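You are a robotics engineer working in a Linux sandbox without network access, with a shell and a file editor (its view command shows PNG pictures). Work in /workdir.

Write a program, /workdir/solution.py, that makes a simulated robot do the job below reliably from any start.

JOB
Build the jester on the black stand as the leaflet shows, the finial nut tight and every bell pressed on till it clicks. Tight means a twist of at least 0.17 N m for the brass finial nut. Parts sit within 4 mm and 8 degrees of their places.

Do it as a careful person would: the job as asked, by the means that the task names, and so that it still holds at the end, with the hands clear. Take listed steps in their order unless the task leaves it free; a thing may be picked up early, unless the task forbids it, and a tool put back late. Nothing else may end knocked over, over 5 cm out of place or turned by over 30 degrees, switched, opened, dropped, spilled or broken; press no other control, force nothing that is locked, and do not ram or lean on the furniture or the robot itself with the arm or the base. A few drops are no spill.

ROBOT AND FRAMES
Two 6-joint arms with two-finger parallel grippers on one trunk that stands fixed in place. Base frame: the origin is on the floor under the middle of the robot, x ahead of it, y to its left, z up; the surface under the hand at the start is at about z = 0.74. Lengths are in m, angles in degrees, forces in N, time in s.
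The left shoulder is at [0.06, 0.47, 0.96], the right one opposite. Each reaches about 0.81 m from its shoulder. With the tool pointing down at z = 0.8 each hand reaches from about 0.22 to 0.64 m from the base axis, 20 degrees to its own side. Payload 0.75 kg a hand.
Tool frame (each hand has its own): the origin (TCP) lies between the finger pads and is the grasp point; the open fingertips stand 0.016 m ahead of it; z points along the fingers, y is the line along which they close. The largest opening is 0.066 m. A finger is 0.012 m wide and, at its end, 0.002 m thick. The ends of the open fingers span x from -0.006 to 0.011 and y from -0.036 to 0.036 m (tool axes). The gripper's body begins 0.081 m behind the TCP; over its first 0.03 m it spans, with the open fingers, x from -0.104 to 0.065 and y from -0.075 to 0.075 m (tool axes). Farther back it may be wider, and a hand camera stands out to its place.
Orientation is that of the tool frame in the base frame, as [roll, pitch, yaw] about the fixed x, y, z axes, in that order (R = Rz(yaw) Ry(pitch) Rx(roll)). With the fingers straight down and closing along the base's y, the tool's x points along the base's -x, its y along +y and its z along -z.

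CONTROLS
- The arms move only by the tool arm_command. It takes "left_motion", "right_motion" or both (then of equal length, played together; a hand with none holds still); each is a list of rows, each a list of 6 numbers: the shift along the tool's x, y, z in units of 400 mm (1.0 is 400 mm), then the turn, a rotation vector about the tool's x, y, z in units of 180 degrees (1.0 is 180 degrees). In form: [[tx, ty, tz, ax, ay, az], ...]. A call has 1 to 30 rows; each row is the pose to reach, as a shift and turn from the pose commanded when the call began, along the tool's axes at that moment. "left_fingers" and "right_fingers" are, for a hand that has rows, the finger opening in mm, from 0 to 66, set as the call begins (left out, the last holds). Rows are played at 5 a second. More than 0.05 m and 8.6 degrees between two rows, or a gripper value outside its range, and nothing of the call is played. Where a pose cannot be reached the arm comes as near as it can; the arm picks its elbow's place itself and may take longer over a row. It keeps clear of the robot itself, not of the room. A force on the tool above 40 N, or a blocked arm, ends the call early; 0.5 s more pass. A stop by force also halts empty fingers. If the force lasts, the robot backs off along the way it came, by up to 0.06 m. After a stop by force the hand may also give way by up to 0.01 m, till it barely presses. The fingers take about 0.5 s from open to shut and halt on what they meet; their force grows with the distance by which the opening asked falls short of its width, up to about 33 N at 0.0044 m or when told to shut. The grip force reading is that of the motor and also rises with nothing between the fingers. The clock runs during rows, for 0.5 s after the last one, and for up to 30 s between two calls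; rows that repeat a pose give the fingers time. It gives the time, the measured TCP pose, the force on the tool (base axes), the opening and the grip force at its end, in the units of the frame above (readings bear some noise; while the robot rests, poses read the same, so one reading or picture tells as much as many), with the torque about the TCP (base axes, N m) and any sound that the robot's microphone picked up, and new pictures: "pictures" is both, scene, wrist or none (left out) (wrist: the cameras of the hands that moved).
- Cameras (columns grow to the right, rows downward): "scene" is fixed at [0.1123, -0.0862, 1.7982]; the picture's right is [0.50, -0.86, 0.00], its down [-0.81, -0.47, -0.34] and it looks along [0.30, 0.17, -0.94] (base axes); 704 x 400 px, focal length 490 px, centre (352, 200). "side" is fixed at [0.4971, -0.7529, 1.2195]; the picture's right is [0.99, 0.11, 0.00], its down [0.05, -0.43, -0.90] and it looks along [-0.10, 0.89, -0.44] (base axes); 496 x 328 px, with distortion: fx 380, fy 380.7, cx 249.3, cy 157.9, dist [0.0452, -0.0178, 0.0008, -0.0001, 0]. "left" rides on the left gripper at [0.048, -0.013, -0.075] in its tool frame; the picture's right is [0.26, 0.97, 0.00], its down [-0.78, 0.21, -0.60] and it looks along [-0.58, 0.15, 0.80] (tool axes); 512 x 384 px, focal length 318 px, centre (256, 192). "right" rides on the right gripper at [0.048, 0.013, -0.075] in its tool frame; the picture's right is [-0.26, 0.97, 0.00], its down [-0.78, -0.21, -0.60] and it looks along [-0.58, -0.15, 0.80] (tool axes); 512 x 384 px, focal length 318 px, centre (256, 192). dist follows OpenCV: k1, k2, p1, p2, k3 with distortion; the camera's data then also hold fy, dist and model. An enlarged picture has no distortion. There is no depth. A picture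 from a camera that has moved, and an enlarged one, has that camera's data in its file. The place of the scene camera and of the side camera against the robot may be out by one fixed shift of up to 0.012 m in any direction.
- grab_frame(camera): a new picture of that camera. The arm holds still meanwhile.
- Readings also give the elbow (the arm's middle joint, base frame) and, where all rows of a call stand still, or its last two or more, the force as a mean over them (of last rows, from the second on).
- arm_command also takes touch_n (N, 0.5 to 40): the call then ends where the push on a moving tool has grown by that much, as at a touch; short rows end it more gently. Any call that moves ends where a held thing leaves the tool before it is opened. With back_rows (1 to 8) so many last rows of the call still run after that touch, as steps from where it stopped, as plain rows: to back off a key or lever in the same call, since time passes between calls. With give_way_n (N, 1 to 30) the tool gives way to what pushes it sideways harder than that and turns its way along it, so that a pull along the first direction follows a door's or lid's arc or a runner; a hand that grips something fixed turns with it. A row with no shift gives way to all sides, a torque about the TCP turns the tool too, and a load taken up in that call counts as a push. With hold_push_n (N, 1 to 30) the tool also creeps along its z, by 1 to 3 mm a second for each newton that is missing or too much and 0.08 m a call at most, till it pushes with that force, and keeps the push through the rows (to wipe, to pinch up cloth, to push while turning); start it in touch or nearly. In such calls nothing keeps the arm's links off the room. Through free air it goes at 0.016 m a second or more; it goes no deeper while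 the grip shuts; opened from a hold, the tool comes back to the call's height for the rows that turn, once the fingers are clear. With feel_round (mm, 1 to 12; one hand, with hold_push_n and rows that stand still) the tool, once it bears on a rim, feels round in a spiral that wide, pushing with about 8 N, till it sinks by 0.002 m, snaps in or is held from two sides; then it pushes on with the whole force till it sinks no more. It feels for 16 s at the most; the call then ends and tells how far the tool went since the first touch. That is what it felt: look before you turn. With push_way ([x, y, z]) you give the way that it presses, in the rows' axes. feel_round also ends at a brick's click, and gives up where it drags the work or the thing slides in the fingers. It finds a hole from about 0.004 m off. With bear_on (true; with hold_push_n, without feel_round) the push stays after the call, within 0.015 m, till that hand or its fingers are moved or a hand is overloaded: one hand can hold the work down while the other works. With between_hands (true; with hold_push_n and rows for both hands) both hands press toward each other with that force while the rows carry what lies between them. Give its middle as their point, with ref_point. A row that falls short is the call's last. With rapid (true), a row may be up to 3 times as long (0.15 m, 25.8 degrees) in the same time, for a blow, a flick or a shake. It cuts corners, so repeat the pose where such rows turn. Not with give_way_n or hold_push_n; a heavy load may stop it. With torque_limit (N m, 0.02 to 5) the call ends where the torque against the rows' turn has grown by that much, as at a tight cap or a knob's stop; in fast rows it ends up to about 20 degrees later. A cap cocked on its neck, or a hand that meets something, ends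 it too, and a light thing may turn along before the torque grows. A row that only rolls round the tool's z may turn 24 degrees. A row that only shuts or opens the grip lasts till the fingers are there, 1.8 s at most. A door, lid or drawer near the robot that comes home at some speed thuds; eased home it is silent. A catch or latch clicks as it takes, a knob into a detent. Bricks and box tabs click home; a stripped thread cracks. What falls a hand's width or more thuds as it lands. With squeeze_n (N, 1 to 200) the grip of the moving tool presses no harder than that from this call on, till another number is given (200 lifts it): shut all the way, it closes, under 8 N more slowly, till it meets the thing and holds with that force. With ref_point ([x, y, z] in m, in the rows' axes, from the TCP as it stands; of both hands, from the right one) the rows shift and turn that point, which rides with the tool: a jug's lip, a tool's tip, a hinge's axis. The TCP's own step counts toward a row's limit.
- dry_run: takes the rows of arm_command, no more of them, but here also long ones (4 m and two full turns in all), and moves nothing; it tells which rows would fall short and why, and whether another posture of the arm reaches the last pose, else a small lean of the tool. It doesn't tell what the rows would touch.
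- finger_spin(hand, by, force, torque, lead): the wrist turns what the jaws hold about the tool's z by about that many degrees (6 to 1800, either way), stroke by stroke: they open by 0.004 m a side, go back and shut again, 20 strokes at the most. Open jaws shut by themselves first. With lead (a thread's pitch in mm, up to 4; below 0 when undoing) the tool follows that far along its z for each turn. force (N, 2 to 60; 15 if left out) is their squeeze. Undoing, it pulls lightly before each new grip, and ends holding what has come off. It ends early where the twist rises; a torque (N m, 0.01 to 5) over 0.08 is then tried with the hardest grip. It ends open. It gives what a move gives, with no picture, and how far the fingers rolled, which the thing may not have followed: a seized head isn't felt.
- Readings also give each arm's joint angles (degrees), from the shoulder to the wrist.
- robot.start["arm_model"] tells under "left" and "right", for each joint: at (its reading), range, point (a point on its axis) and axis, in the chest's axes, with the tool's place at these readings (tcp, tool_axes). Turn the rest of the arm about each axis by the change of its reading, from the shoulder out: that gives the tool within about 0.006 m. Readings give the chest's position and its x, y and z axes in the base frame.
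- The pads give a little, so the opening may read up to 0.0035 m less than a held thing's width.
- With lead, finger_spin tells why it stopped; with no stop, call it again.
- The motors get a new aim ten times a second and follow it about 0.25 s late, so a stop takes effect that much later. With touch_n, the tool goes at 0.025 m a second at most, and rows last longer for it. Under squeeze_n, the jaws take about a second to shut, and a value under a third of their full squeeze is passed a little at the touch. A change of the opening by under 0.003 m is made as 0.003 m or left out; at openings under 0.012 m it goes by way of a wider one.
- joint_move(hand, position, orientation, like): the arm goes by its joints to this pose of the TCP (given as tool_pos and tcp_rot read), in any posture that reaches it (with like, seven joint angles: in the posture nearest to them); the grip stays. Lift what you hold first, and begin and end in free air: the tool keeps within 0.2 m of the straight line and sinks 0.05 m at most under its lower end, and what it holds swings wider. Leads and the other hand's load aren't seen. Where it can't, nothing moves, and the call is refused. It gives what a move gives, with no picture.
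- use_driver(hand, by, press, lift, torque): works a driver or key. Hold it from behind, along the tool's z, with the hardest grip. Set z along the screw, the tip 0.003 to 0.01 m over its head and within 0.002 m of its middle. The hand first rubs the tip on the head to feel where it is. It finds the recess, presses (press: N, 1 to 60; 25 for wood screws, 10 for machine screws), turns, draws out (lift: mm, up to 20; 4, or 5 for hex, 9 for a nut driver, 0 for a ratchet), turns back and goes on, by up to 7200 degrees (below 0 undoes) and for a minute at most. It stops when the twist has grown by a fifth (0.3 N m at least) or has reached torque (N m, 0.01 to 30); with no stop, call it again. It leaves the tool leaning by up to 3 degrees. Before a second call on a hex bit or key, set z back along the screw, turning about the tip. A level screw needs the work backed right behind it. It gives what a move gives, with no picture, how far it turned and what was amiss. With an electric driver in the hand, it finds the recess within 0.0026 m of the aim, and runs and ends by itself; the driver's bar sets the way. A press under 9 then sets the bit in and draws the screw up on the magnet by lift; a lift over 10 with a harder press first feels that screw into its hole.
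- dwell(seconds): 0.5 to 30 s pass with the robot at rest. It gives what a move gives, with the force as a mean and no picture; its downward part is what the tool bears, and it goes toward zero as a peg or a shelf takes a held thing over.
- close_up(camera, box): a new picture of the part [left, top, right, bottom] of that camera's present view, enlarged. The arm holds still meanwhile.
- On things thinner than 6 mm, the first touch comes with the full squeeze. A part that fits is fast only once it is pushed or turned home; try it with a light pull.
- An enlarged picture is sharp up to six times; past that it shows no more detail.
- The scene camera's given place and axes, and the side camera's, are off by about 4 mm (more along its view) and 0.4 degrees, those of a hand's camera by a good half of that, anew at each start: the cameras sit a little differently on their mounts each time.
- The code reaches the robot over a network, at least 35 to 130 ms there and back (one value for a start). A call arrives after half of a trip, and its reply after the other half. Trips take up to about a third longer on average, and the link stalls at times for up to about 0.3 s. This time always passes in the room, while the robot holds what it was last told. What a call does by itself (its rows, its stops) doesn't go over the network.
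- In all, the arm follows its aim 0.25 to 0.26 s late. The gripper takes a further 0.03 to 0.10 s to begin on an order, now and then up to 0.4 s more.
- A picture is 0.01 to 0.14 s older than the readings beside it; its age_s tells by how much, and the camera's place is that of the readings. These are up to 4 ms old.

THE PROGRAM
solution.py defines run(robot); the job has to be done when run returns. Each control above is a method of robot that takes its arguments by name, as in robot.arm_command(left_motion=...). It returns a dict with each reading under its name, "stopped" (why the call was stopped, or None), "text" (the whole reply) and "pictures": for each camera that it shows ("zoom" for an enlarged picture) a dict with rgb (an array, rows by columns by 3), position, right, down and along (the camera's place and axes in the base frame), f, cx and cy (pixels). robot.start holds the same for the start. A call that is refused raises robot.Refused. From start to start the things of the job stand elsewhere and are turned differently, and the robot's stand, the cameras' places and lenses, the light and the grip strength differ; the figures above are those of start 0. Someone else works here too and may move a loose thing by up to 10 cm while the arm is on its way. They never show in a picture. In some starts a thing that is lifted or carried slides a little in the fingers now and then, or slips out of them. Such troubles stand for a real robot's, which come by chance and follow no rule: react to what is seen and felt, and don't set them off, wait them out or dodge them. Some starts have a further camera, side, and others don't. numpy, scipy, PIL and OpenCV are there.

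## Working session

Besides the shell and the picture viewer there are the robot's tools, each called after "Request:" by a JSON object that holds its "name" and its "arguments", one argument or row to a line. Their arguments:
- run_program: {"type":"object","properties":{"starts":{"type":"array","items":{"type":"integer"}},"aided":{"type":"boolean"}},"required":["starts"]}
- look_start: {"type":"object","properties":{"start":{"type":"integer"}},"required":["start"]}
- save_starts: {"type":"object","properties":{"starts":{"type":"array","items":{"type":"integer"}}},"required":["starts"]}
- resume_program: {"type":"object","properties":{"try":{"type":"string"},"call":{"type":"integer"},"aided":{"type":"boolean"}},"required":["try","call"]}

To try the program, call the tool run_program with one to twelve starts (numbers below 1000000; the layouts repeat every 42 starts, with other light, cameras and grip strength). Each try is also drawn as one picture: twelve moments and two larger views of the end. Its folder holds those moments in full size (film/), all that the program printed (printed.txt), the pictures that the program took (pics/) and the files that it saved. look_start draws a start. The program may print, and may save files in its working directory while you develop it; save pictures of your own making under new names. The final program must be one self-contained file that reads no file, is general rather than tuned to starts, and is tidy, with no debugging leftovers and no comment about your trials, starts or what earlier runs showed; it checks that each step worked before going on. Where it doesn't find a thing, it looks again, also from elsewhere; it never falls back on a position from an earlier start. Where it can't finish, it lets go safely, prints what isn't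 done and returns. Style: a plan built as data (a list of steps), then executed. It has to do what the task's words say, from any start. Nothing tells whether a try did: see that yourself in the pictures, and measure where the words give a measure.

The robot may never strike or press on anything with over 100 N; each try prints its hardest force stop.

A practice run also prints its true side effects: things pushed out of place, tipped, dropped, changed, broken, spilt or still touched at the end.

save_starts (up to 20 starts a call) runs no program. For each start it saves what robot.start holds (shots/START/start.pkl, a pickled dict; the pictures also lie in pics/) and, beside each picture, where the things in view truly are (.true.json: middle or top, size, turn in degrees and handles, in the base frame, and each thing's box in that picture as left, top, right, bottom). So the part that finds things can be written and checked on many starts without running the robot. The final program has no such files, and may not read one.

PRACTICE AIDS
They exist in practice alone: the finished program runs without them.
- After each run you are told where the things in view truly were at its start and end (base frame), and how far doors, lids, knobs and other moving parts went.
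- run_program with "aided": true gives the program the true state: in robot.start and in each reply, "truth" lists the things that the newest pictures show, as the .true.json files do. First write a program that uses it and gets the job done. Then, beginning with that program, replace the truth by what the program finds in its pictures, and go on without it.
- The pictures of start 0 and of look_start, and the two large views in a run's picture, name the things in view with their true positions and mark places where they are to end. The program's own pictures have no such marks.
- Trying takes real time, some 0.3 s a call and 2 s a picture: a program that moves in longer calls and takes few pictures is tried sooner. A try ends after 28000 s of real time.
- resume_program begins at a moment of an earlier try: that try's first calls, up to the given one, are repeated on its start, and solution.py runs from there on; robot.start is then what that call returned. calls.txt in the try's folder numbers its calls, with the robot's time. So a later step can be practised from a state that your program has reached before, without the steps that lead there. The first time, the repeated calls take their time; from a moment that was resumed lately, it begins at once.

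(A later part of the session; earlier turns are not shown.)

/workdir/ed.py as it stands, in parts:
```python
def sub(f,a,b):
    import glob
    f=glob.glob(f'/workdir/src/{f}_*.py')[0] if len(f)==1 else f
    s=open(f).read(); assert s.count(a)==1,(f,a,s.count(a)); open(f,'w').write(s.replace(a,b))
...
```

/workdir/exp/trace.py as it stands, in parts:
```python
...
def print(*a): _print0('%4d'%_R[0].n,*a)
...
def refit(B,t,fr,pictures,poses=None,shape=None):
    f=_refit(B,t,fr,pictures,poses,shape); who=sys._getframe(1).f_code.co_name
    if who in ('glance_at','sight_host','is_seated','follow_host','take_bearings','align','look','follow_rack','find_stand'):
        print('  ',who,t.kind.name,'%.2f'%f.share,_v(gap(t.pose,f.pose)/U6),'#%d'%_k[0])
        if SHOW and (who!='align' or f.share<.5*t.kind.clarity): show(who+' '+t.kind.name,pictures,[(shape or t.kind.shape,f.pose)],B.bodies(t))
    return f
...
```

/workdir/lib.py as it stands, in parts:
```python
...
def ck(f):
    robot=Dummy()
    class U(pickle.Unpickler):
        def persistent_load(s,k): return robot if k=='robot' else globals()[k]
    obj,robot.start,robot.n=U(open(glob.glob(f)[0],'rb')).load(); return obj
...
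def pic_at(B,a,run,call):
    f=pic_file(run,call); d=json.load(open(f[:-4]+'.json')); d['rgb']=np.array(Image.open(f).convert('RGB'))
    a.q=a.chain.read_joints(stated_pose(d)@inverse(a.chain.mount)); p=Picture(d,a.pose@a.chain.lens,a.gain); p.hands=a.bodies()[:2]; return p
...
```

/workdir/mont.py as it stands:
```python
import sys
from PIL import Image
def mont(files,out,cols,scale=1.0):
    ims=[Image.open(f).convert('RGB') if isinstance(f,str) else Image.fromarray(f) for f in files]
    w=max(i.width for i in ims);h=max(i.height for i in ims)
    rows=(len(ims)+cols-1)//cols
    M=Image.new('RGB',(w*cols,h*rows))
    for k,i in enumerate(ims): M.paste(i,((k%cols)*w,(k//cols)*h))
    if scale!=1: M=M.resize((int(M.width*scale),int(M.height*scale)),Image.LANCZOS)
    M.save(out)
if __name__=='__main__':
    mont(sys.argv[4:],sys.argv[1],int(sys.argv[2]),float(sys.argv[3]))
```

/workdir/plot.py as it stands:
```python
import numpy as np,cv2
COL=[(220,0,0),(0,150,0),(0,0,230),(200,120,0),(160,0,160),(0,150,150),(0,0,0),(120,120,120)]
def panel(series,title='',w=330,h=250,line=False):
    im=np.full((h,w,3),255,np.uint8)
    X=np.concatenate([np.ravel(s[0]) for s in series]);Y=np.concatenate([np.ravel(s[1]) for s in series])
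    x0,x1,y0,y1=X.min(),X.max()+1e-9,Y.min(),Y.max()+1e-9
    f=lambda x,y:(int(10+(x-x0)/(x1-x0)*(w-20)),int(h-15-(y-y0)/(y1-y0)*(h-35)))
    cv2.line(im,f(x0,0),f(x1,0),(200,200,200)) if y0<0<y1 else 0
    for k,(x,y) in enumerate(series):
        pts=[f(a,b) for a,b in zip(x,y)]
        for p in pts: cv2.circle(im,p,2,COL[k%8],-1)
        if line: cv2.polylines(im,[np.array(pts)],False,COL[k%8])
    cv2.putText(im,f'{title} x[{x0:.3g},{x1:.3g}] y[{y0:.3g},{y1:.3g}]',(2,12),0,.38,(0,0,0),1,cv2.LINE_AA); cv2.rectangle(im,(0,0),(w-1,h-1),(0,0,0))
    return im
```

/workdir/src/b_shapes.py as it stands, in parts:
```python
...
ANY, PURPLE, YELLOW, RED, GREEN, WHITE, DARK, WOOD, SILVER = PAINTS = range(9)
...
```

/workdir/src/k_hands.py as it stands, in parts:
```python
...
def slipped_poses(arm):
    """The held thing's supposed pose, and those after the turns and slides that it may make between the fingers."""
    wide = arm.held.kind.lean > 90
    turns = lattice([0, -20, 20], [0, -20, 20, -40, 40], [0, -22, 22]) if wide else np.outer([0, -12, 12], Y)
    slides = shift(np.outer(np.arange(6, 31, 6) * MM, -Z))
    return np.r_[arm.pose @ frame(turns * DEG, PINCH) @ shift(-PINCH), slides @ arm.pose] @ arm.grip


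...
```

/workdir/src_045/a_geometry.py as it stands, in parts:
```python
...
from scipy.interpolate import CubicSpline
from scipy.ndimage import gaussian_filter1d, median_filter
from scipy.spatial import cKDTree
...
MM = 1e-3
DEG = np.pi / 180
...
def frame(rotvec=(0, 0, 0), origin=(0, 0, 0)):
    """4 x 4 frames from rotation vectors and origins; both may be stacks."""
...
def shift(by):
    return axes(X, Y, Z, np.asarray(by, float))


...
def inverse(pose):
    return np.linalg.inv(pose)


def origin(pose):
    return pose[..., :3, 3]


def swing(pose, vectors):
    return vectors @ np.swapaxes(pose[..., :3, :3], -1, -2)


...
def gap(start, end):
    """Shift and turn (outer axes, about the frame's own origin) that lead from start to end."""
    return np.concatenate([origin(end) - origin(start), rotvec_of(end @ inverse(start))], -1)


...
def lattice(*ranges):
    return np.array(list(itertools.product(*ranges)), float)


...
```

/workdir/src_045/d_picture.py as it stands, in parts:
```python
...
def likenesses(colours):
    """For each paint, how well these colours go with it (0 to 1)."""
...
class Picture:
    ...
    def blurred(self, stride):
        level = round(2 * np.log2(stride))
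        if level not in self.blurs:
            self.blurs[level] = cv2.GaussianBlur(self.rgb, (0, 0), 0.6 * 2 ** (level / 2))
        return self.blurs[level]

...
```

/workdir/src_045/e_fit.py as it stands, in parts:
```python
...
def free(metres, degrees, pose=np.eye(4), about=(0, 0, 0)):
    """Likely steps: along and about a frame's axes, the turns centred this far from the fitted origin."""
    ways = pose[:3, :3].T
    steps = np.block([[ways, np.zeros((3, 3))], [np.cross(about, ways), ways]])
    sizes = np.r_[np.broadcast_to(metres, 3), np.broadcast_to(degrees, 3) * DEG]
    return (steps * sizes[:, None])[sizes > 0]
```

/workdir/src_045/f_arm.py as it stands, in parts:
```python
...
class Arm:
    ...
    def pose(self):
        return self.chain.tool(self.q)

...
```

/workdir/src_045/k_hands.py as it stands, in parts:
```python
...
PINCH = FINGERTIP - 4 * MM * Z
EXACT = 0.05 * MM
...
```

View /workdir/v/a.png

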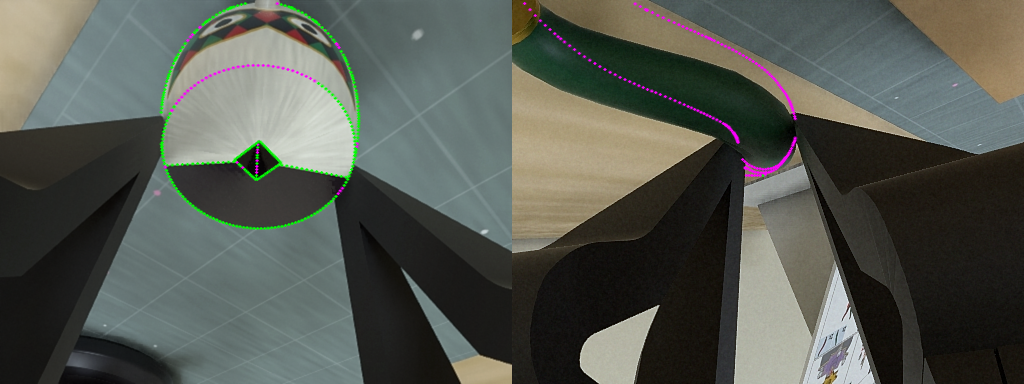

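```bash
cd /workdir && cat src/e_fit.py; sed -n 1,75p src/d_picture.py
```

```text
# ---------------------------------------------------------------- fitting shapes to pictures

def nearest_faces(picture, bodies, uv):
    """Depth and paint of the nearest face of the (shape, pose) bodies at each pixel place."""
    depths, paints = np.full(len(uv), np.inf), np.full(len(uv), -1)
    for shape, pose in bodies if len(uv) else ():
        local = inverse(picture.pose) @ pose
        middle = carry(local, shape.middle)
        rays = picture.local_rays(uv)
        near = np.nonzero(norm(np.cross(unit(rays), middle), axis=1) < shape.radius)[0]
        if not len(near):
            continue
        quads, normals = carry(local, shape.quads), swing(local, shape.normals)
        heights = dot(quads.mean(1), normals)
        faces = np.nonzero((heights < 0) & (quads[..., 2].min(1) > MM))[0]
        corners = quads[faces, :, :2] / quads[faces, :, 2:]
        (left, top), (right, bottom), (u, v) = corners.min(1).T, corners.max(1).T, rays[near, :2].T[..., None]
        ray, face = np.nonzero((u > left) & (u < right) & (v > top) & (v < bottom))
        ray, spokes, face = near[ray], corners[face] - rays[near[ray], None, :2], faces[face]
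        ahead = np.roll(spokes, -1, 1)
        inside = (spokes[..., 0] * ahead[..., 1] < spokes[..., 1] * ahead[..., 0]).all(1)
        ray, face = ray[inside], face[inside]
        depth = heights[face] / np.minimum(dot(rays[ray], normals[face]), -1e-9)
        depth = np.clip(depth, quads[face, :, 2].min(1), quads[face, :, 2].max(1))
        np.minimum.at(depths, ray, depth)
        first = depth == depths[ray]
        paints[ray[first]] = shape.paints[face[first]]
    return depths, paints


class Edges:
    """Where a picture shows edges near those that a shape at a pose would have."""

    def __init__(self, picture, shape, pose, others, reach):
        eye = carry(inverse(pose), origin(picture.pose))
        facing = (dot(shape.normals, eye - shape.quads.mean(1)) > 0)[shape.sides]
        keep = np.nonzero(facing.any(1) & (shape.marked | ~facing.all(1)))[0]
        points = carry(pose, shape.points[keep])
        depth = (points - origin(picture.pose)) @ picture.pose[:3, 2]
        uv = picture.project(points)
        run = picture.project(points + swing(pose, shape.runs[keep])) - uv
        across = unit(run[:, ::-1] * [-1, 1])
        outward = (facing[keep, :1].astype(int) - facing[keep, 1:]) * across * 0.1 * MM * picture.focal / depth[:, None]
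        seen = picture.shows(uv, 3) & (depth > 0.02)
        bodies = [(shape, pose)] + others + picture.hands
        seen[seen] = nearest_faces(picture, bodies, (uv + outward)[seen])[0] > depth[seen] - 0.7 * MM
        keep, points, depth, self.uv, self.across = keep[seen], points[seen], depth[seen], uv[seen], across[seen]
        self.index = keep
        self.pixel = norm(eye - shape.middle) / picture.focal
        self.lengths = norm(run[seen], axis=1) * self.pixel

        stride = max(1., reach / self.pixel / 16, 0.12 * MM / self.pixel)
        self.step = stride * self.pixel
        half = int(reach / self.step) + 4
        lines = self.uv[:, None] + self.across[:, None] * np.arange(-half, half + 1)[:, None] * stride
        colours = sample(picture.blurred(stride), lines + np.multiply.outer([-0.4, 0, 0.4], run[seen, None])).mean(0)
        change = norm(colours[:, 2:] - colours[:, :-2], axis=-1)
        before, here, after = change[:, :-2], change[:, 1:-1], change[:, 2:]
        peaks = (here > before) & (here >= after) & picture.shows(lines[:, 2:-2], 2 * stride)
        self.places = (np.arange(2 - half, half - 1) + peaks * (after - before)
                       / np.maximum(4 * here - 2 * before - 2 * after, 1e-6)) * self.step
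        logs = np.log(colours + 12)
        contrast = ((logs[:, 3:-1] - logs[:, 1:-3]) ** 2).sum(-1)
        floor = 0.07 ** 2 + 20 * (np.percentile(contrast, 30) if contrast.size else 0)
        self.strengths = peaks * contrast ** 2 / (contrast ** 2 + min(floor, 0.2 ** 2) ** 2)
        paints = np.where(facing[keep], shape.paints[shape.sides[keep]], ANY)
        likeness = likenesses(colours)
        rows = np.arange(len(keep))
        for side, part in enumerate((slice(0, -4), slice(4, None))):
            own, other = paints[:, side], paints[:, 1 - side]
            self.strengths *= 0.1 + 0.9 * likeness[np.where(own == WHITE, SILVER, own), rows, part]
            self.strengths *= 1 - 0.6 * likeness[other, rows, part] * ((own != other) & (other != ANY))[:, None]

        lateral = np.c_[self.across, -dot(self.across, picture.local_rays(self.uv)[:, :2])]
        pushes = swing(picture.pose, lateral) * (self.pixel * picture.focal / depth)[:, None]
        self.slopes = np.hstack([pushes, np.cross(points - origin(pose), pushes)])

    def support(self, moves, blur):
        """The length of edge that is borne out after each of many sets of moves across the edges."""
        if not len(self.uv):
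            return np.zeros(len(moves))
        width = max(0.7, blur / self.step)
        field = np.minimum(gaussian_filter1d(self.strengths, width, mode='constant') * 2.5 * width, 1)
        field = np.pad(field, ((0, 0), (1, 1)))
        columns = np.clip(np.round(moves / self.step).astype(int) + field.shape[1] // 2, 0, field.shape[1] - 1)
        return field[np.arange(len(field)), columns] @ self.lengths

    def pulls(self, moves, blur):
        """How well each edge is borne out after these moves, and how much farther it should go."""
        misses = self.places - moves[:, None]
        shares = self.strengths * np.exp(-0.5 * misses ** 2 / (blur ** 2 + (0.6 * self.step) ** 2))
        total = shares.sum(1)
        return np.minimum(total, 1), (shares * misses).sum(1) / (total + 1e-9)


@dataclass
class Fit:
    pose: np.ndarray
    covariance: np.ndarray
    share: float
    length: float

    @property
    def merit(self):
        return self.share * self.length

    def or_else(self, other, factor):
        """This fit, unless the other is better by the factor."""
        return other if other.merit > factor * self.merit else self


def fit(shape, pose, freedom, pictures, others=(), rounds=3):
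    """The pose that best suits the pictures' edges; freedom's rows are the likely steps away from the given one."""
    size = len(freedom)
    state, slips = np.zeros(size), np.zeros((len(pictures), 3))
    span = np.sqrt(((freedom[:, None, :3] + np.cross(freedom[:, None, 3:], swing(pose, shape.skin[::20]))) ** 2)
                   .sum(0).max(1).mean())
    reach = np.clip(2.5 * span, 1.5 * MM, 14 * MM)
    for stage in range(rounds):
        views = [Edges(picture, shape, pose, list(others), reach) for picture in pictures]
        slopes = []
        for k, (view, picture) in enumerate(zip(views, pictures)):
            doubt = picture.doubt * swing(picture.pose, picture.local_rays(picture.size / 2))
            slopes.append(np.zeros((len(view.uv), size + slips.size)))
            slopes[k][:, :size] = view.slopes @ freedom.T
            slopes[k][:, size + 3 * k:size + 3 * k + 3] = np.c_[view.across * picture.slack, view.slopes[:, :3] @ doubt]
        step = np.r_[np.zeros(size), slips.ravel()]
        if stage == 0 and span > MM:
            draws = np.random.default_rng(0).normal(size=(min(800, 10 * 3 ** size), size))
            for scale in (1.1, 0.45, 0.2):
                trials = step[:size] + np.r_[[0 * state], draws] * scale
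                marks = sum(v.support(trials @ s[:, :size].T, span * scale / 4) for v, s in zip(views, slopes))
                step[:size] = trials[np.argmax((marks + 1e-9) * np.exp(-0.01 * (trials ** 2).sum(1)))]
        for blur in np.geomspace(reach / 5, max(reach / 14, 0.2 * MM), 6):
            normal, pull = np.eye(len(step)), -step - np.r_[state, 0 * slips.ravel()]
            length = 0.
            for view, slope in zip(views, slopes):
                borne, misses = view.pulls(slope @ step, blur)
                length += borne @ view.lengths
                weights = borne * view.lengths / (2 * MM) / (blur ** 2 + (0.6 * view.step) ** 2)
                normal, pull = normal + slope.T @ (slope * weights[:, None]), pull + slope.T @ (weights * misses)
            step += np.linalg.solve(normal, pull)
        pose, state, slips = nudged(pose, step[:size] @ freedom), state + step[:size], step[size:]
        reach = max(reach / 3, 1.2 * MM)
    covariance = freedom.T @ np.linalg.inv(normal)[:size, :size] @ freedom
    return Fit(pose, covariance, length / (sum(view.lengths.sum() for view in views) + 5 * MM), length)


def free(metres, degrees, pose=np.eye(4), about=(0, 0, 0)):
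    """Likely steps: along and about a frame's axes, the turns centred this far from the fitted origin."""
    ways = pose[:3, :3].T
    steps = np.block([[ways, np.zeros((3, 3))], [np.cross(about, ways), ways]])
    sizes = np.r_[np.broadcast_to(metres, 3), np.broadcast_to(degrees, 3) * DEG]
    return (steps * sizes[:, None])[sizes > 0]


# ---------------------------------------------------------------- pictures and the mat's grid

GRID_PITCH = 0.05
GRID_LINES = (np.array([-150.5, -100, -50, 0, 50, 100, 150.5]) * MM,
              np.r_[-390.8, np.arange(-350, 351, 50), 390.2] * MM)
MAT_COLOUR = np.array([110., 126., 126.])


def stated_pose(data):
    pose = axes(data['right'], data['down'], data['along'], data['position'])
    return frame(rotvec_of(pose), origin(pose))


def sample(image, uv):
    """Bilinear samples of an image at a stack of pixel places; nothing outside."""
    flat = np.clip(uv.reshape(-1, 2), -9, 9999).astype(np.float32)
    rows = np.resize(flat, (len(flat) // 1024 + 1, 1024, 2))
    values = cv2.remap(image, rows, None, cv2.INTER_LINEAR)
    return values.reshape((-1,) + image.shape[2:])[:len(flat)].reshape(uv.shape[:-1] + image.shape[2:])


def ramp(value, low, high):
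    return np.clip((value - low) / (high - low), 0, 1)


def likenesses(colours):
    """For each paint, how well these colours go with it (0 to 1)."""
    if not colours.size:
        return np.zeros((len(PAINTS),) + colours.shape[:-1])
    hue, depth, light = np.moveaxis(cv2.cvtColor(colours, cv2.COLOR_RGB2HSV), -1, 0)

    def tint(middle, half, least):
        return ramp(abs(wrapped(hue - middle, 360)), 1.5 * half, half) * ramp(depth, least - 0.12, least)

    pale = ramp(depth, 0.36, 0.26)
    return np.array([np.ones_like(hue), tint(272, 22, 0.3), tint(47, 14, 0.58), tint(353, 14, 0.42),
                     tint(148, 22, 0.42), pale * ramp(light, 95, 135), ramp(light, 110, 70),
                     tint(36, 13, 0.25) * ramp(depth, 0.75, 0.62), ramp(depth, 0.6, 0.45) * ramp(light, 15, 45)])


class Picture:
    """A picture with its camera's pose, which may be out by slack sideways and by doubt along its sight."""

    def __init__(self, data, pose, gain=1., slack=0.4 * MM):
        self.data, self.pose, self.slack, self.doubt = data, pose, slack, 0.
        self.rgb = (data['rgb'] * gain).astype(np.float32)
        self.focal = data['f']
        self.centre = np.array([data['cx'], data['cy']]) - 0.5
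        self.size = np.array(self.rgb.shape[1::-1])
        self.hands = []
        self.blurs = {}

    def blurred(self, stride):
        level = round(2 * np.log2(stride))
        if level not in self.blurs:
            self.blurs[level] = cv2.GaussianBlur(self.rgb, (0, 0), 0.6 * 2 ** (level / 2))
        return self.blurs[level]

    def project(self, points):
        local = (points - origin(self.pose)) @ self.pose[:3, :3]
        return local[..., :2] / np.maximum(local[..., 2:], 1e-4) * self.focal + self.centre

    def shows(self, uv, margin=2):
        return ((uv > margin) & (uv < self.size - 1 - margin)).all(-1)

    def local_rays(self, uv):
        return np.concatenate([(uv - self.centre) / self.focal, np.ones(uv.shape[:-1] + (1,))], -1)

    def on_level(self, uv, height):
        return on_level(self.pose, self.local_rays(uv), height)

    def pixels(self, stride):
        rows, columns = np.mgrid[0:self.size[1]:stride, 0:self.size[0]:stride]
```

```bash
cd /workdir && cat > q31.py <<'EOF'
from lib import *
run,n='045_start25',1450
B=ck(f'runs/{run}/ck_{n:04d}s.pkl'); a=[a for a in B.arms if a.held][0]
p=pic_at(B,a,run,n); p.slack=EXACT; g=a.grip
print(a.gain)
c=p.blurred(1.4)[20:150:6,120][None]
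print(np.c_[c[0],cv2.cvtColor(c,cv2.COLOR_RGB2HSV)[0],likenesses(c)[GREEN,0]])
freedom = free([MM, 0.4 * MM, MM], [2, 3, 2], a.pose, swing(a.pose, PINCH - origin(a.grip)))
R=[]
for t in lattice(range(-60,61,20),range(-60,61,20),range(-40,41,20)):
    f=B.refit(a.held,freedom*3,[p],[a.pose@frame(t*DEG,PINCH)@shift(-PINCH)@g]); R.append((f.merit,f.share,f.pose))
R.sort(key=lambda r:-r[0])
for m,s,po in R[:5]: print('%.4f %.2f'%(m,s),gap(np.eye(4),shift(-PINCH)@inverse(a.pose)@po@inverse(g)@shift(PINCH))/np.array([MM]*3+[DEG]*3))
EOF
python3 q31.py
```

```text
[1.13 1.21 1.27]
[[135.71 124.09  93.43  43.5    0.31 135.71   0.  ]
 [134.59 122.88  91.38  43.74   0.32 134.59   0.  ]
 [134.9  121.06  91.9   40.69   0.32 134.9    0.  ]
 [132.4  119.87  89.79  42.36   0.32 132.4    0.  ]
 [ 28.15  40.45  26.77 113.97   0.34  40.45   0.  ]
 [ 15.71  34.4   19.31 131.54   0.54  34.4    1.  ]
 [ 17.19  38.22  21.67 132.79   0.55  38.22   1.  ]
 [ 23.02  42.51  26.58 130.96   0.46  42.51   1.  ]
 [ 23.51  43.7   27.82 132.79   0.46  43.7    1.  ]
 [ 24.71  47.37  28.4  129.75   0.48  47.37   1.  ]
 [ 25.46  47.12  31.74 137.39   0.46  47.12   1.  ]
 [ 23.67  48.31  32.35 141.12   0.51  48.31   1.  ]
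 [ 20.7   47.66  29.03 138.53   0.57  47.66   1.  ]
 [ 22.19  49.77  32.6  142.65   0.55  49.77   1.  ]
 [ 26.46  46.82  29.84 129.98   0.44  46.82   1.  ]
 [ 44.26  58.87  42.62 113.93   0.28  58.87   0.  ]
 [167.07 154.86 119.55  44.57   0.28 167.07   0.  ]
 [171.57 156.71 123.5   41.45   0.28 171.57   0.  ]
 [179.89 164.78 133.56  40.43   0.26 179.89   0.  ]
 [181.21 166.38 135.14  40.69   0.25 181.21   0.  ]
 [171.01 155.43 122.01  40.92   0.29 171.01   0.  ]
 [171.38 157.05 123.39  42.09   0.28 171.38   0.  ]]
0.0063 0.18 [ -0.62   0.1   -0.6  -11.05   3.11  -4.61]
0.0043 0.14 [-1.01 -0.98 -0.79 -3.3  -0.86 -8.23]
0.0039 0.13 [  0.48  -0.04  -0.69 -41.21 -12.3  -17.31]
0.0039 0.14 [-1.05 -0.95 -0.85 -3.67 -0.29 -7.58]
0.0035 0.11 [ -2.35  -0.88  -1.74 -20.39 -33.77 -22.42]
```

```bash
cd /workdir && cat > q32.py <<'EOF'
from lib import *
import lib,inspect as I
src=open('src/e_fit.py').read()
def variant(k):
    s=src
    if k: s=s.replace("            self.strengths *= 0.1 + 0.9 * likeness[np.where(own == WHITE, SILVER, own), rows, part]","            self.strengths *= 0.1 + 0.9 * nearby[np.where(own == WHITE, SILVER, own), rows, part]").replace("        rows = np.arange(len(keep))\n","        rows = np.arange(len(keep))\n        nearby=likeness.copy()\n        for P in %s: nearby[P]=__import__('scipy.ndimage').ndimage.maximum_filter1d(likeness[P],%d)\n"%k)
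    exec(s,lib.__dict__)
V=[None,('[GREEN]',3),('[GREEN]',5),('PAINTS',3)]
def test(name,B,t,ps,poses,fr):
    o=[]
    for k in V:
        variant(k); f=B.refit(t,fr,ps,poses)
        w=max(B.refit(t,fr,ps,[shift(d)@f.pose]).share for d in (.025*X,.025*Y,-.025*X,-.025*Y))
        o.append('%.2f/%.2f'%(f.share,w))
    print(name,t.kind.name,*o)
run,n='045_start25',1450
B=ck(f'runs/{run}/ck_{n:04d}s.pkl'); a=[a for a in B.arms if a.held][0]
p=pic_at(B,a,run,n); p.slack=EXACT
test(run,B,a.held,[p],slipped_poses(a),3*free([MM, 0.4 * MM, MM], [2, 3, 2], a.pose, swing(a.pose, PINCH - origin(a.grip))))
for run,n,calls,side in [('045_start24',1151,[1151],0),('045_start24',1151,[1146],0),('045_start22',1505,[1500],0),('045_start31',1249,[1244],1),('045_start22',1226,[1220],1),('045_start25',590,[583],0)]:
    B=ck(f'runs/{run}/ck_{n:04d}s.pkl'); a=B.arms[side]; tip=origin(a.pose); t=min((t for t in B.things if t.tries and not t.host),key=lambda t:norm(t.middle-tip))
    test(run,B,t,[pic_at(B,a,run,c) for c in calls],None,free(1.5*MM,1.5))
EOF
python3 q32.py
```

```text
045_start25 green horn 0.18/0.07 0.35/0.14 0.46/0.18 0.35/0.14
045_start24 green horn 0.22/0.06 0.28/0.09 0.30/0.09 0.30/0.09
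045_start24 green horn 0.40/0.06 0.55/0.07 0.58/0.07 0.55/0.09
045_start22 green horn 0.65/0.03 0.65/0.03 0.65/0.03 0.67/0.03
045_start31 green horn 0.42/0.08 0.45/0.09 0.49/0.09 0.47/0.09
045_start22 red horn 0.66/0.06 0.66/0.06 0.66/0.06 0.72/0.06
045_start25 crown 0.41/0.06 0.41/0.06 0.41/0.06 0.42/0.05
```

```bash
cd /workdir && python3 - <<'EOF'
from ed import *
sub('e','''        rows = np.arange(len(keep))
''','''        nearby, rows = likeness.copy(), np.arange(len(keep))
        nearby[WHITE], nearby[GREEN] = likeness[SILVER], maximum_filter1d(likeness[GREEN], 5)
''')
sub('e','likeness[np.where(own == WHITE, SILVER, own), rows, part]','nearby[own, rows, part]')
sub('a','gaussian_filter1d, median_filter','gaussian_filter1d, maximum_filter1d, median_filter')
EOF
cat src/a_geometry.py | head -60; python3 -c "
import numpy as np
from scipy.ndimage import maximum_filter1d
print(maximum_filter1d(np.zeros((0,20)),5).shape)"; python3 q21.py gold 'runs/045*' | tail -60 | cut -c1-170
```

```text
"""Builds the jester on its stand, step by step as the leaflet shows."""
import contextlib
import functools
import itertools
from dataclasses import dataclass

import cv2
import numpy as np
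from numpy.linalg import norm
from scipy.interpolate import CubicSpline
from scipy.ndimage import gaussian_filter1d, maximum_filter1d, median_filter
from scipy.spatial import cKDTree
from scipy.spatial.transform import Rotation

MM = 1e-3
DEG = np.pi / 180
X, Y, Z = np.eye(3)
TABLE_Z = 0.740
MAT_Z = 0.749
MAT_HALF = np.array([0.16, 0.40])
FULLY_OPEN = 0.066


class Setback(Exception):
    """An attempt did not work; the step may be tried again."""


class NoWay(Setback):
    """No free way was found for an arm, so it has not moved."""


# ---------------------------------------------------------------- frames

def unit(v):
    v = np.asarray(v, float)
    return v / np.maximum(norm(v, axis=-1, keepdims=True), 1e-12)


def dot(a, b):
    return np.einsum('...i,...i', a, b)


def frame(rotvec=(0, 0, 0), origin=(0, 0, 0)):
    """4 x 4 frames from rotation vectors and origins; both may be stacks."""
    rotvec, origin = np.broadcast_arrays(np.asarray(rotvec, float), np.asarray(origin, float))
    lead = rotvec.shape[:-1]
    out = np.zeros(lead + (4, 4))
    out[..., :3, :3] = Rotation.from_rotvec(rotvec.reshape(-1, 3).copy()).as_matrix().reshape(lead + (3, 3))
    out[..., :3, 3] = origin
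    out[..., 3, 3] = 1
    return out


def axes(x, y, z, origin):
    columns = np.stack(np.broadcast_arrays(x, y, z, origin), -1)
    return np.concatenate([columns, np.broadcast_to([0, 0, 0, 1.], columns.shape[:-2] + (1, 4))], -2)


def shift(by):
    return axes(X, Y, Z, np.asarray(by, float))
(0, 20)
045_24   1555 n0 click y.in -0.95 z.in -0.12 yz -0.04 xz -0.51 h 1.0 miss 0.5 last 13:(2.0 -0.1) pitch -0 roll -0
045_26   1569 n0 click y.in -0.96 z.in -0.11 yz -0.04 xz -0.52 h 1.1 miss 0.2 last 13:(1.1 -1.6) pitch -0 roll -0
045_29   1572 n0 click y.in  0.96 z.in -0.14 yz  0.04 xz -0.66 h 1.9 miss 0.4 last 10:(-2.7 -3.9) pitch  roll 0
045_22   2039 n0 click y.in -0.97 z.in -0.08 yz -0.05 xz -0.51 h 1.2 miss 0.6 last 10:(-3.6 -3.9) pitch  roll 0
045_28   1539 n0 click y.in  0.97 z.in -0.12 yz  0.03 xz -0.67 h 1.0 miss 0.4 last 16:(1.5 -1.3) pitch 1 0 roll 0
045_26   1626 n0 click y.in  0.98 z.in  0.12 yz  0.00 xz -0.53 h 1.1 miss 0.5 last 19:(0.0 -1.9) pitch 1 0 0 roll 0
045_29   1636 n0 click y.in  0.98 z.in  0.14 yz  0.03 xz -0.61 h 1.2 miss 0.5 last 10:(-0.1 -1.5) pitch  roll 0
045_31   1799 n0 click y.in  0.98 z.in  0.11 yz -0.01 xz -0.62 h 1.3 miss 0.4 last 13:(-0.7 -2.9) pitch 1 roll 0
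045_25   1626 n0 click y.in -0.98 z.in -0.08 yz -0.02 xz -0.52 h 1.4 miss 0.5 last 19:(0.0 -3.8) pitch -1 0 0 roll -0
045_25   1830 n1 click y.in  0.98 z.in  0.10 yz  0.04 xz -0.35 h 1.3 miss 0.6 last 13:(-1.2 -5.2) pitch 3 roll -0
045_28   1613 n1 click y.in  0.99 z.in  0.09 yz  0.02 xz -0.41 h 1.0 miss 0.1 last 22:(1.0 -1.6) pitch 0 0 0 0 roll 0
045_22   2102 n0 fail  y.in  0.99 z.in -0.04 yz  0.04 xz -0.51 h 1.4 miss 0.3 last 16:(1.1 -6.6) pitch -1 -2 0 1 roll -1
045_25   1821 n0 fail  y.in  0.99 z.in  0.06 yz  0.02 xz -0.28 h 1.1 miss 0.3 last 13:(-1.1 -5.9) pitch 5 -2 -0 roll 2
045_28   1600 n0 fail  y.in  0.99 z.in  0.08 yz  0.03 xz -0.40 h 0.9 miss 0.1 last 19:(0.3 -1.2) pitch 0 0 0 -0 0 roll -0
045_21   1496 n0 click y.in -0.99 z.in -0.03 yz -0.05 xz -0.52 h 1.1 miss 0.4 last 10:(-1.9 -2.9) pitch  roll 0
045_28   1682 n0 click y.in -0.99 z.in  0.07 yz -0.04 xz -0.27 h 0.7 miss 0.5 last 10:(-1.6 -2.4) pitch  roll 0
045_30   1824 n0 fail  y.in  0.99 z.in -0.02 yz  0.03 xz -0.39 h 1.3 miss 0.6 last 19:(-3.3 -7.5) pitch -1 -0 0 -4 3 roll 1
045_25   1756 n0 click y.in -0.99 z.in -0.05 yz -0.02 xz -0.51 h 1.0 miss 0.6 last 10:(-3.1 -3.1) pitch  roll 0
045_20   1538 n0 click y.in -0.99 z.in  0.01 yz -0.03 xz -0.14 h 0.8 miss 0.8 last 10:(-1.2 -2.7) pitch  roll 0
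045_25   1693 n0 click y.in  0.99 z.in  0.06 yz  0.03 xz -0.39 h 0.5 miss 0.5 last 13:(-0.9 -3.6) pitch 0 roll 0
045_30   1853 n1 click y.in  1.00 z.in -0.03 yz  0.01 xz -0.43 h 1.3 miss 0.4 last 16:(1.6 -4.0) pitch -1 0 roll 2
045_23   1436 n0 fail  y.in  1.00 z.in  0.01 yz  0.03 xz -0.14 h 0.8 miss 0.5 last 19:(-0.8 -0.5) pitch -0 -0 0 -0 -0 roll -0
045_20   1423 n0 click y.in -1.00 z.in -0.01 yz -0.02 xz -0.39 h 0.9 miss 0.6 last 10:(1.0 -1.5) pitch  roll 0
045_28   1745 n0 click y.in  1.00 z.in  0.08 yz  0.03 xz -0.63 h 1.5 miss 0.5 last 10:(-1.2 -2.8) pitch  roll 0
045_23   1547 n6 fail  y.in  1.00 z.in -0.00 yz  0.01 xz -0.15 h 0.8 miss 0.6 last 19:(-2.2 -1.3) pitch -0 0 -0 1 0 roll -0
045_23   1644 n11 fail  y.in  1.00 z.in  0.01 yz  0.02 xz -0.15 h 1.5 miss 0.5 last 19:(-0.4 -1.2) pitch -0 -0 -0 0 -0 roll -0
045_30   2080 n0 click y.in -1.00 z.in  0.06 yz -0.04 xz -0.28 h 0.4 miss 0.6 last 13:(-2.3 -3.2) pitch 3 roll 0
045_21   1552 n0 click y.in  1.00 z.in -0.02 yz  0.01 xz -0.25 h 1.0 miss 0.4 last 13:(-1.1 -3.3) pitch -1 roll 0
045_23   1493 n3 fail  y.in  1.00 z.in  0.02 yz  0.03 xz -0.15 h 0.7 miss 0.5 last 19:(-0.2 -0.2) pitch -0 -0 0 -0 -0 roll -0
045_23   1618 n10 fail  y.in  1.00 z.in  0.00 yz  0.02 xz -0.16 h 0.5 miss 0.2 last 25:(-0.3 0.8) pitch -0 -0 -0 0 0 0 1 roll -0
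045_22   2188 n0 click y.in  1.00 z.in  0.07 yz  0.03 xz -0.63 h 1.0 miss 0.4 last 10:(-0.9 -1.9) pitch  roll 0
045_23   1841 n0 click y.in -1.00 z.in  0.04 yz -0.03 xz -0.15 h 0.3 miss 0.5 last 7:(-0.8 -1.5) pitch  roll 0
045_30   2019 n0 click y.in  1.00 z.in -0.00 yz  0.01 xz -0.10 h 0.8 miss 0.3 last 10:(-0.3 -1.9) pitch  roll 0
045_23   1657 n12 click y.in  1.00 z.in  0.01 yz  0.02 xz -0.16 h 0.5 miss 0.4 last 19:(-1.8 -3.8) pitch 0 -0 0 roll -0
045_23   1603 n9 fail  y.in  1.00 z.in  0.00 yz  0.01 xz -0.15 h 0.4 miss 0.1 last 22:(-0.5 -0.2) pitch -0 -0 0 -0 0 0 roll -0
045_23   1506 n4 fail  y.in  1.00 z.in  0.00 yz  0.01 xz -0.15 h 0.7 miss 0.4 last 22:(-3.6 -1.5) pitch -0 -0 0 -0 0 0 roll -0
045_23   1590 n8 fail  y.in  1.00 z.in  0.02 yz  0.03 xz -0.15 h 0.6 miss 0.2 last 19:(-1.2 0.6) pitch -0 0 -0 0 -0 roll -0
045_23   1464 n2 fail  y.in  1.00 z.in  0.01 yz  0.02 xz -0.15 h 0.6 miss 0.2 last 25:(-1.1 0.0) pitch -0 -0 0 0 -0 0 0 roll -0
045_20   1360 n0 click y.in  1.00 z.in  0.01 yz  0.04 xz -0.51 h 3.3 miss 0.5 last 16:(0.6 -10.3) pitch -1 -0 roll 4
045_29   1727 n0 click y.in -1.00 z.in  0.06 yz -0.05 xz -0.27 h 2.0 miss 0.3 last 10:(-2.5 -4.5) pitch  roll 0
045_21   1434 n0 click y.in  1.00 z.in  0.05 yz  0.02 xz -0.51 h 2.0 miss 0.2 last 13:(-6.0 -6.6) pitch 2 roll -0
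045_24   1746 n0 click y.in  1.00 z.in -0.01 yz  0.01 xz -0.28 h -0.3 miss 1.0 last 7:(-1.1 -1.5) pitch  roll 0
045_23   1521 n5 fail  y.in  1.00 z.in  0.01 yz  0.02 xz -0.15 h 0.7 miss 0.3 last 25:(0.5 -0.1) pitch -0 -0 0 -0 -0 -0 1 roll -0
045_31   1865 n0 click y.in -1.00 z.in  0.03 yz -0.04 xz -0.26 h 1.1 miss 0.3 last 10:(-2.7 -3.9) pitch  roll 0
045_23   1781 n0 click y.in -1.00 z.in  0.00 yz -0.02 xz -0.27 h 1.1 miss 0.5 last 10:(-2.5 -3.6) pitch  roll 0
045_23   1560 n7 fail  y.in  1.00 z.in  0.01 yz  0.02 xz -0.15 h 0.7 miss 0.4 last 22:(-3.3 -1.4) pitch 0 -0 0 -0 -0 0 roll -1
045_23   1449 n1 fail  y.in  1.00 z.in  0.01 yz  0.02 xz -0.15 h 0.5 miss 0.4 last 22:(-1.2 0.2) pitch -0 -0 0 -0 0 0 roll -0
045_24   1681 n0 click y.in -1.00 z.in  0.02 yz -0.02 xz -0.13 h 0.7 miss 0.3 last 13:(-1.4 -2.0) pitch 0 roll -0
045_21   1615 n0 click y.in -1.00 z.in  0.05 yz -0.05 xz -0.40 h 2.2 miss 0.4 last 10:(0.0 -3.7) pitch  roll 0
045_30   1953 n0 click y.in -1.00 z.in  0.05 yz -0.05 xz -0.26 h 1.0 miss 0.6 last 19:(4.9 -2.2) pitch 0 -0 -1 roll 3
045_26   1780 n0 click y.in -1.00 z.in  0.04 yz -0.03 xz -0.57 h 1.1 miss 0.5 last 10:(-2.4 -3.4) pitch  roll 0
045_24   1618 n0 click y.in  1.00 z.in  0.03 yz  0.02 xz -0.39 h 1.1 miss 0.1 last 16:(1.0 -1.3) pitch 0 -0 roll 0
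045_23   1723 n0 click y.in  1.00 z.in  0.04 yz  0.04 xz -0.52 h 1.6 miss 0.1 last 13:(-3.9 -3.1) pitch 1 roll 0
045_31   1979 n0 click y.in -1.00 z.in  0.03 yz -0.03 xz -0.12 h 0.4 miss 0.6 last 7:(-0.2 -2.0) pitch  roll 0
045_22   2249 n0 click y.in -1.00 z.in  0.01 yz -0.01 xz -0.11 h 1.0 miss 0.5 last 10:(-1.3 -2.8) pitch  roll 0
045_29   1783 n0 click y.in  1.00 z.in  0.02 yz  0.02 xz -0.13 h 0.9 miss 0.5 last 16:(-1.2 -1.8) pitch 0 -0 roll 1
045_26   1722 n0 click y.in -1.00 z.in  0.01 yz -0.01 xz -0.27 h 0.8 miss 0.5 last 10:(-2.4 -3.2) pitch  roll 0
045_20   1482 n0 click y.in  1.00 z.in  0.00 yz  0.01 xz -0.14 h 0.8 miss 0.4 last 10:(-2.4 -3.4) pitch  roll 0
045_31   1923 n0 click y.in  1.00 z.in  0.01 yz  0.00 xz -0.27 h 1.0 miss 0.5 last 10:(-1.6 -2.9) pitch  roll 0
045_22   2313 n0 click y.in  1.00 z.in -0.00 yz -0.00 xz -0.40 h 1.6 miss 0.5 last 16:(-3.7 -6.2) pitch 0 1 roll 1
```

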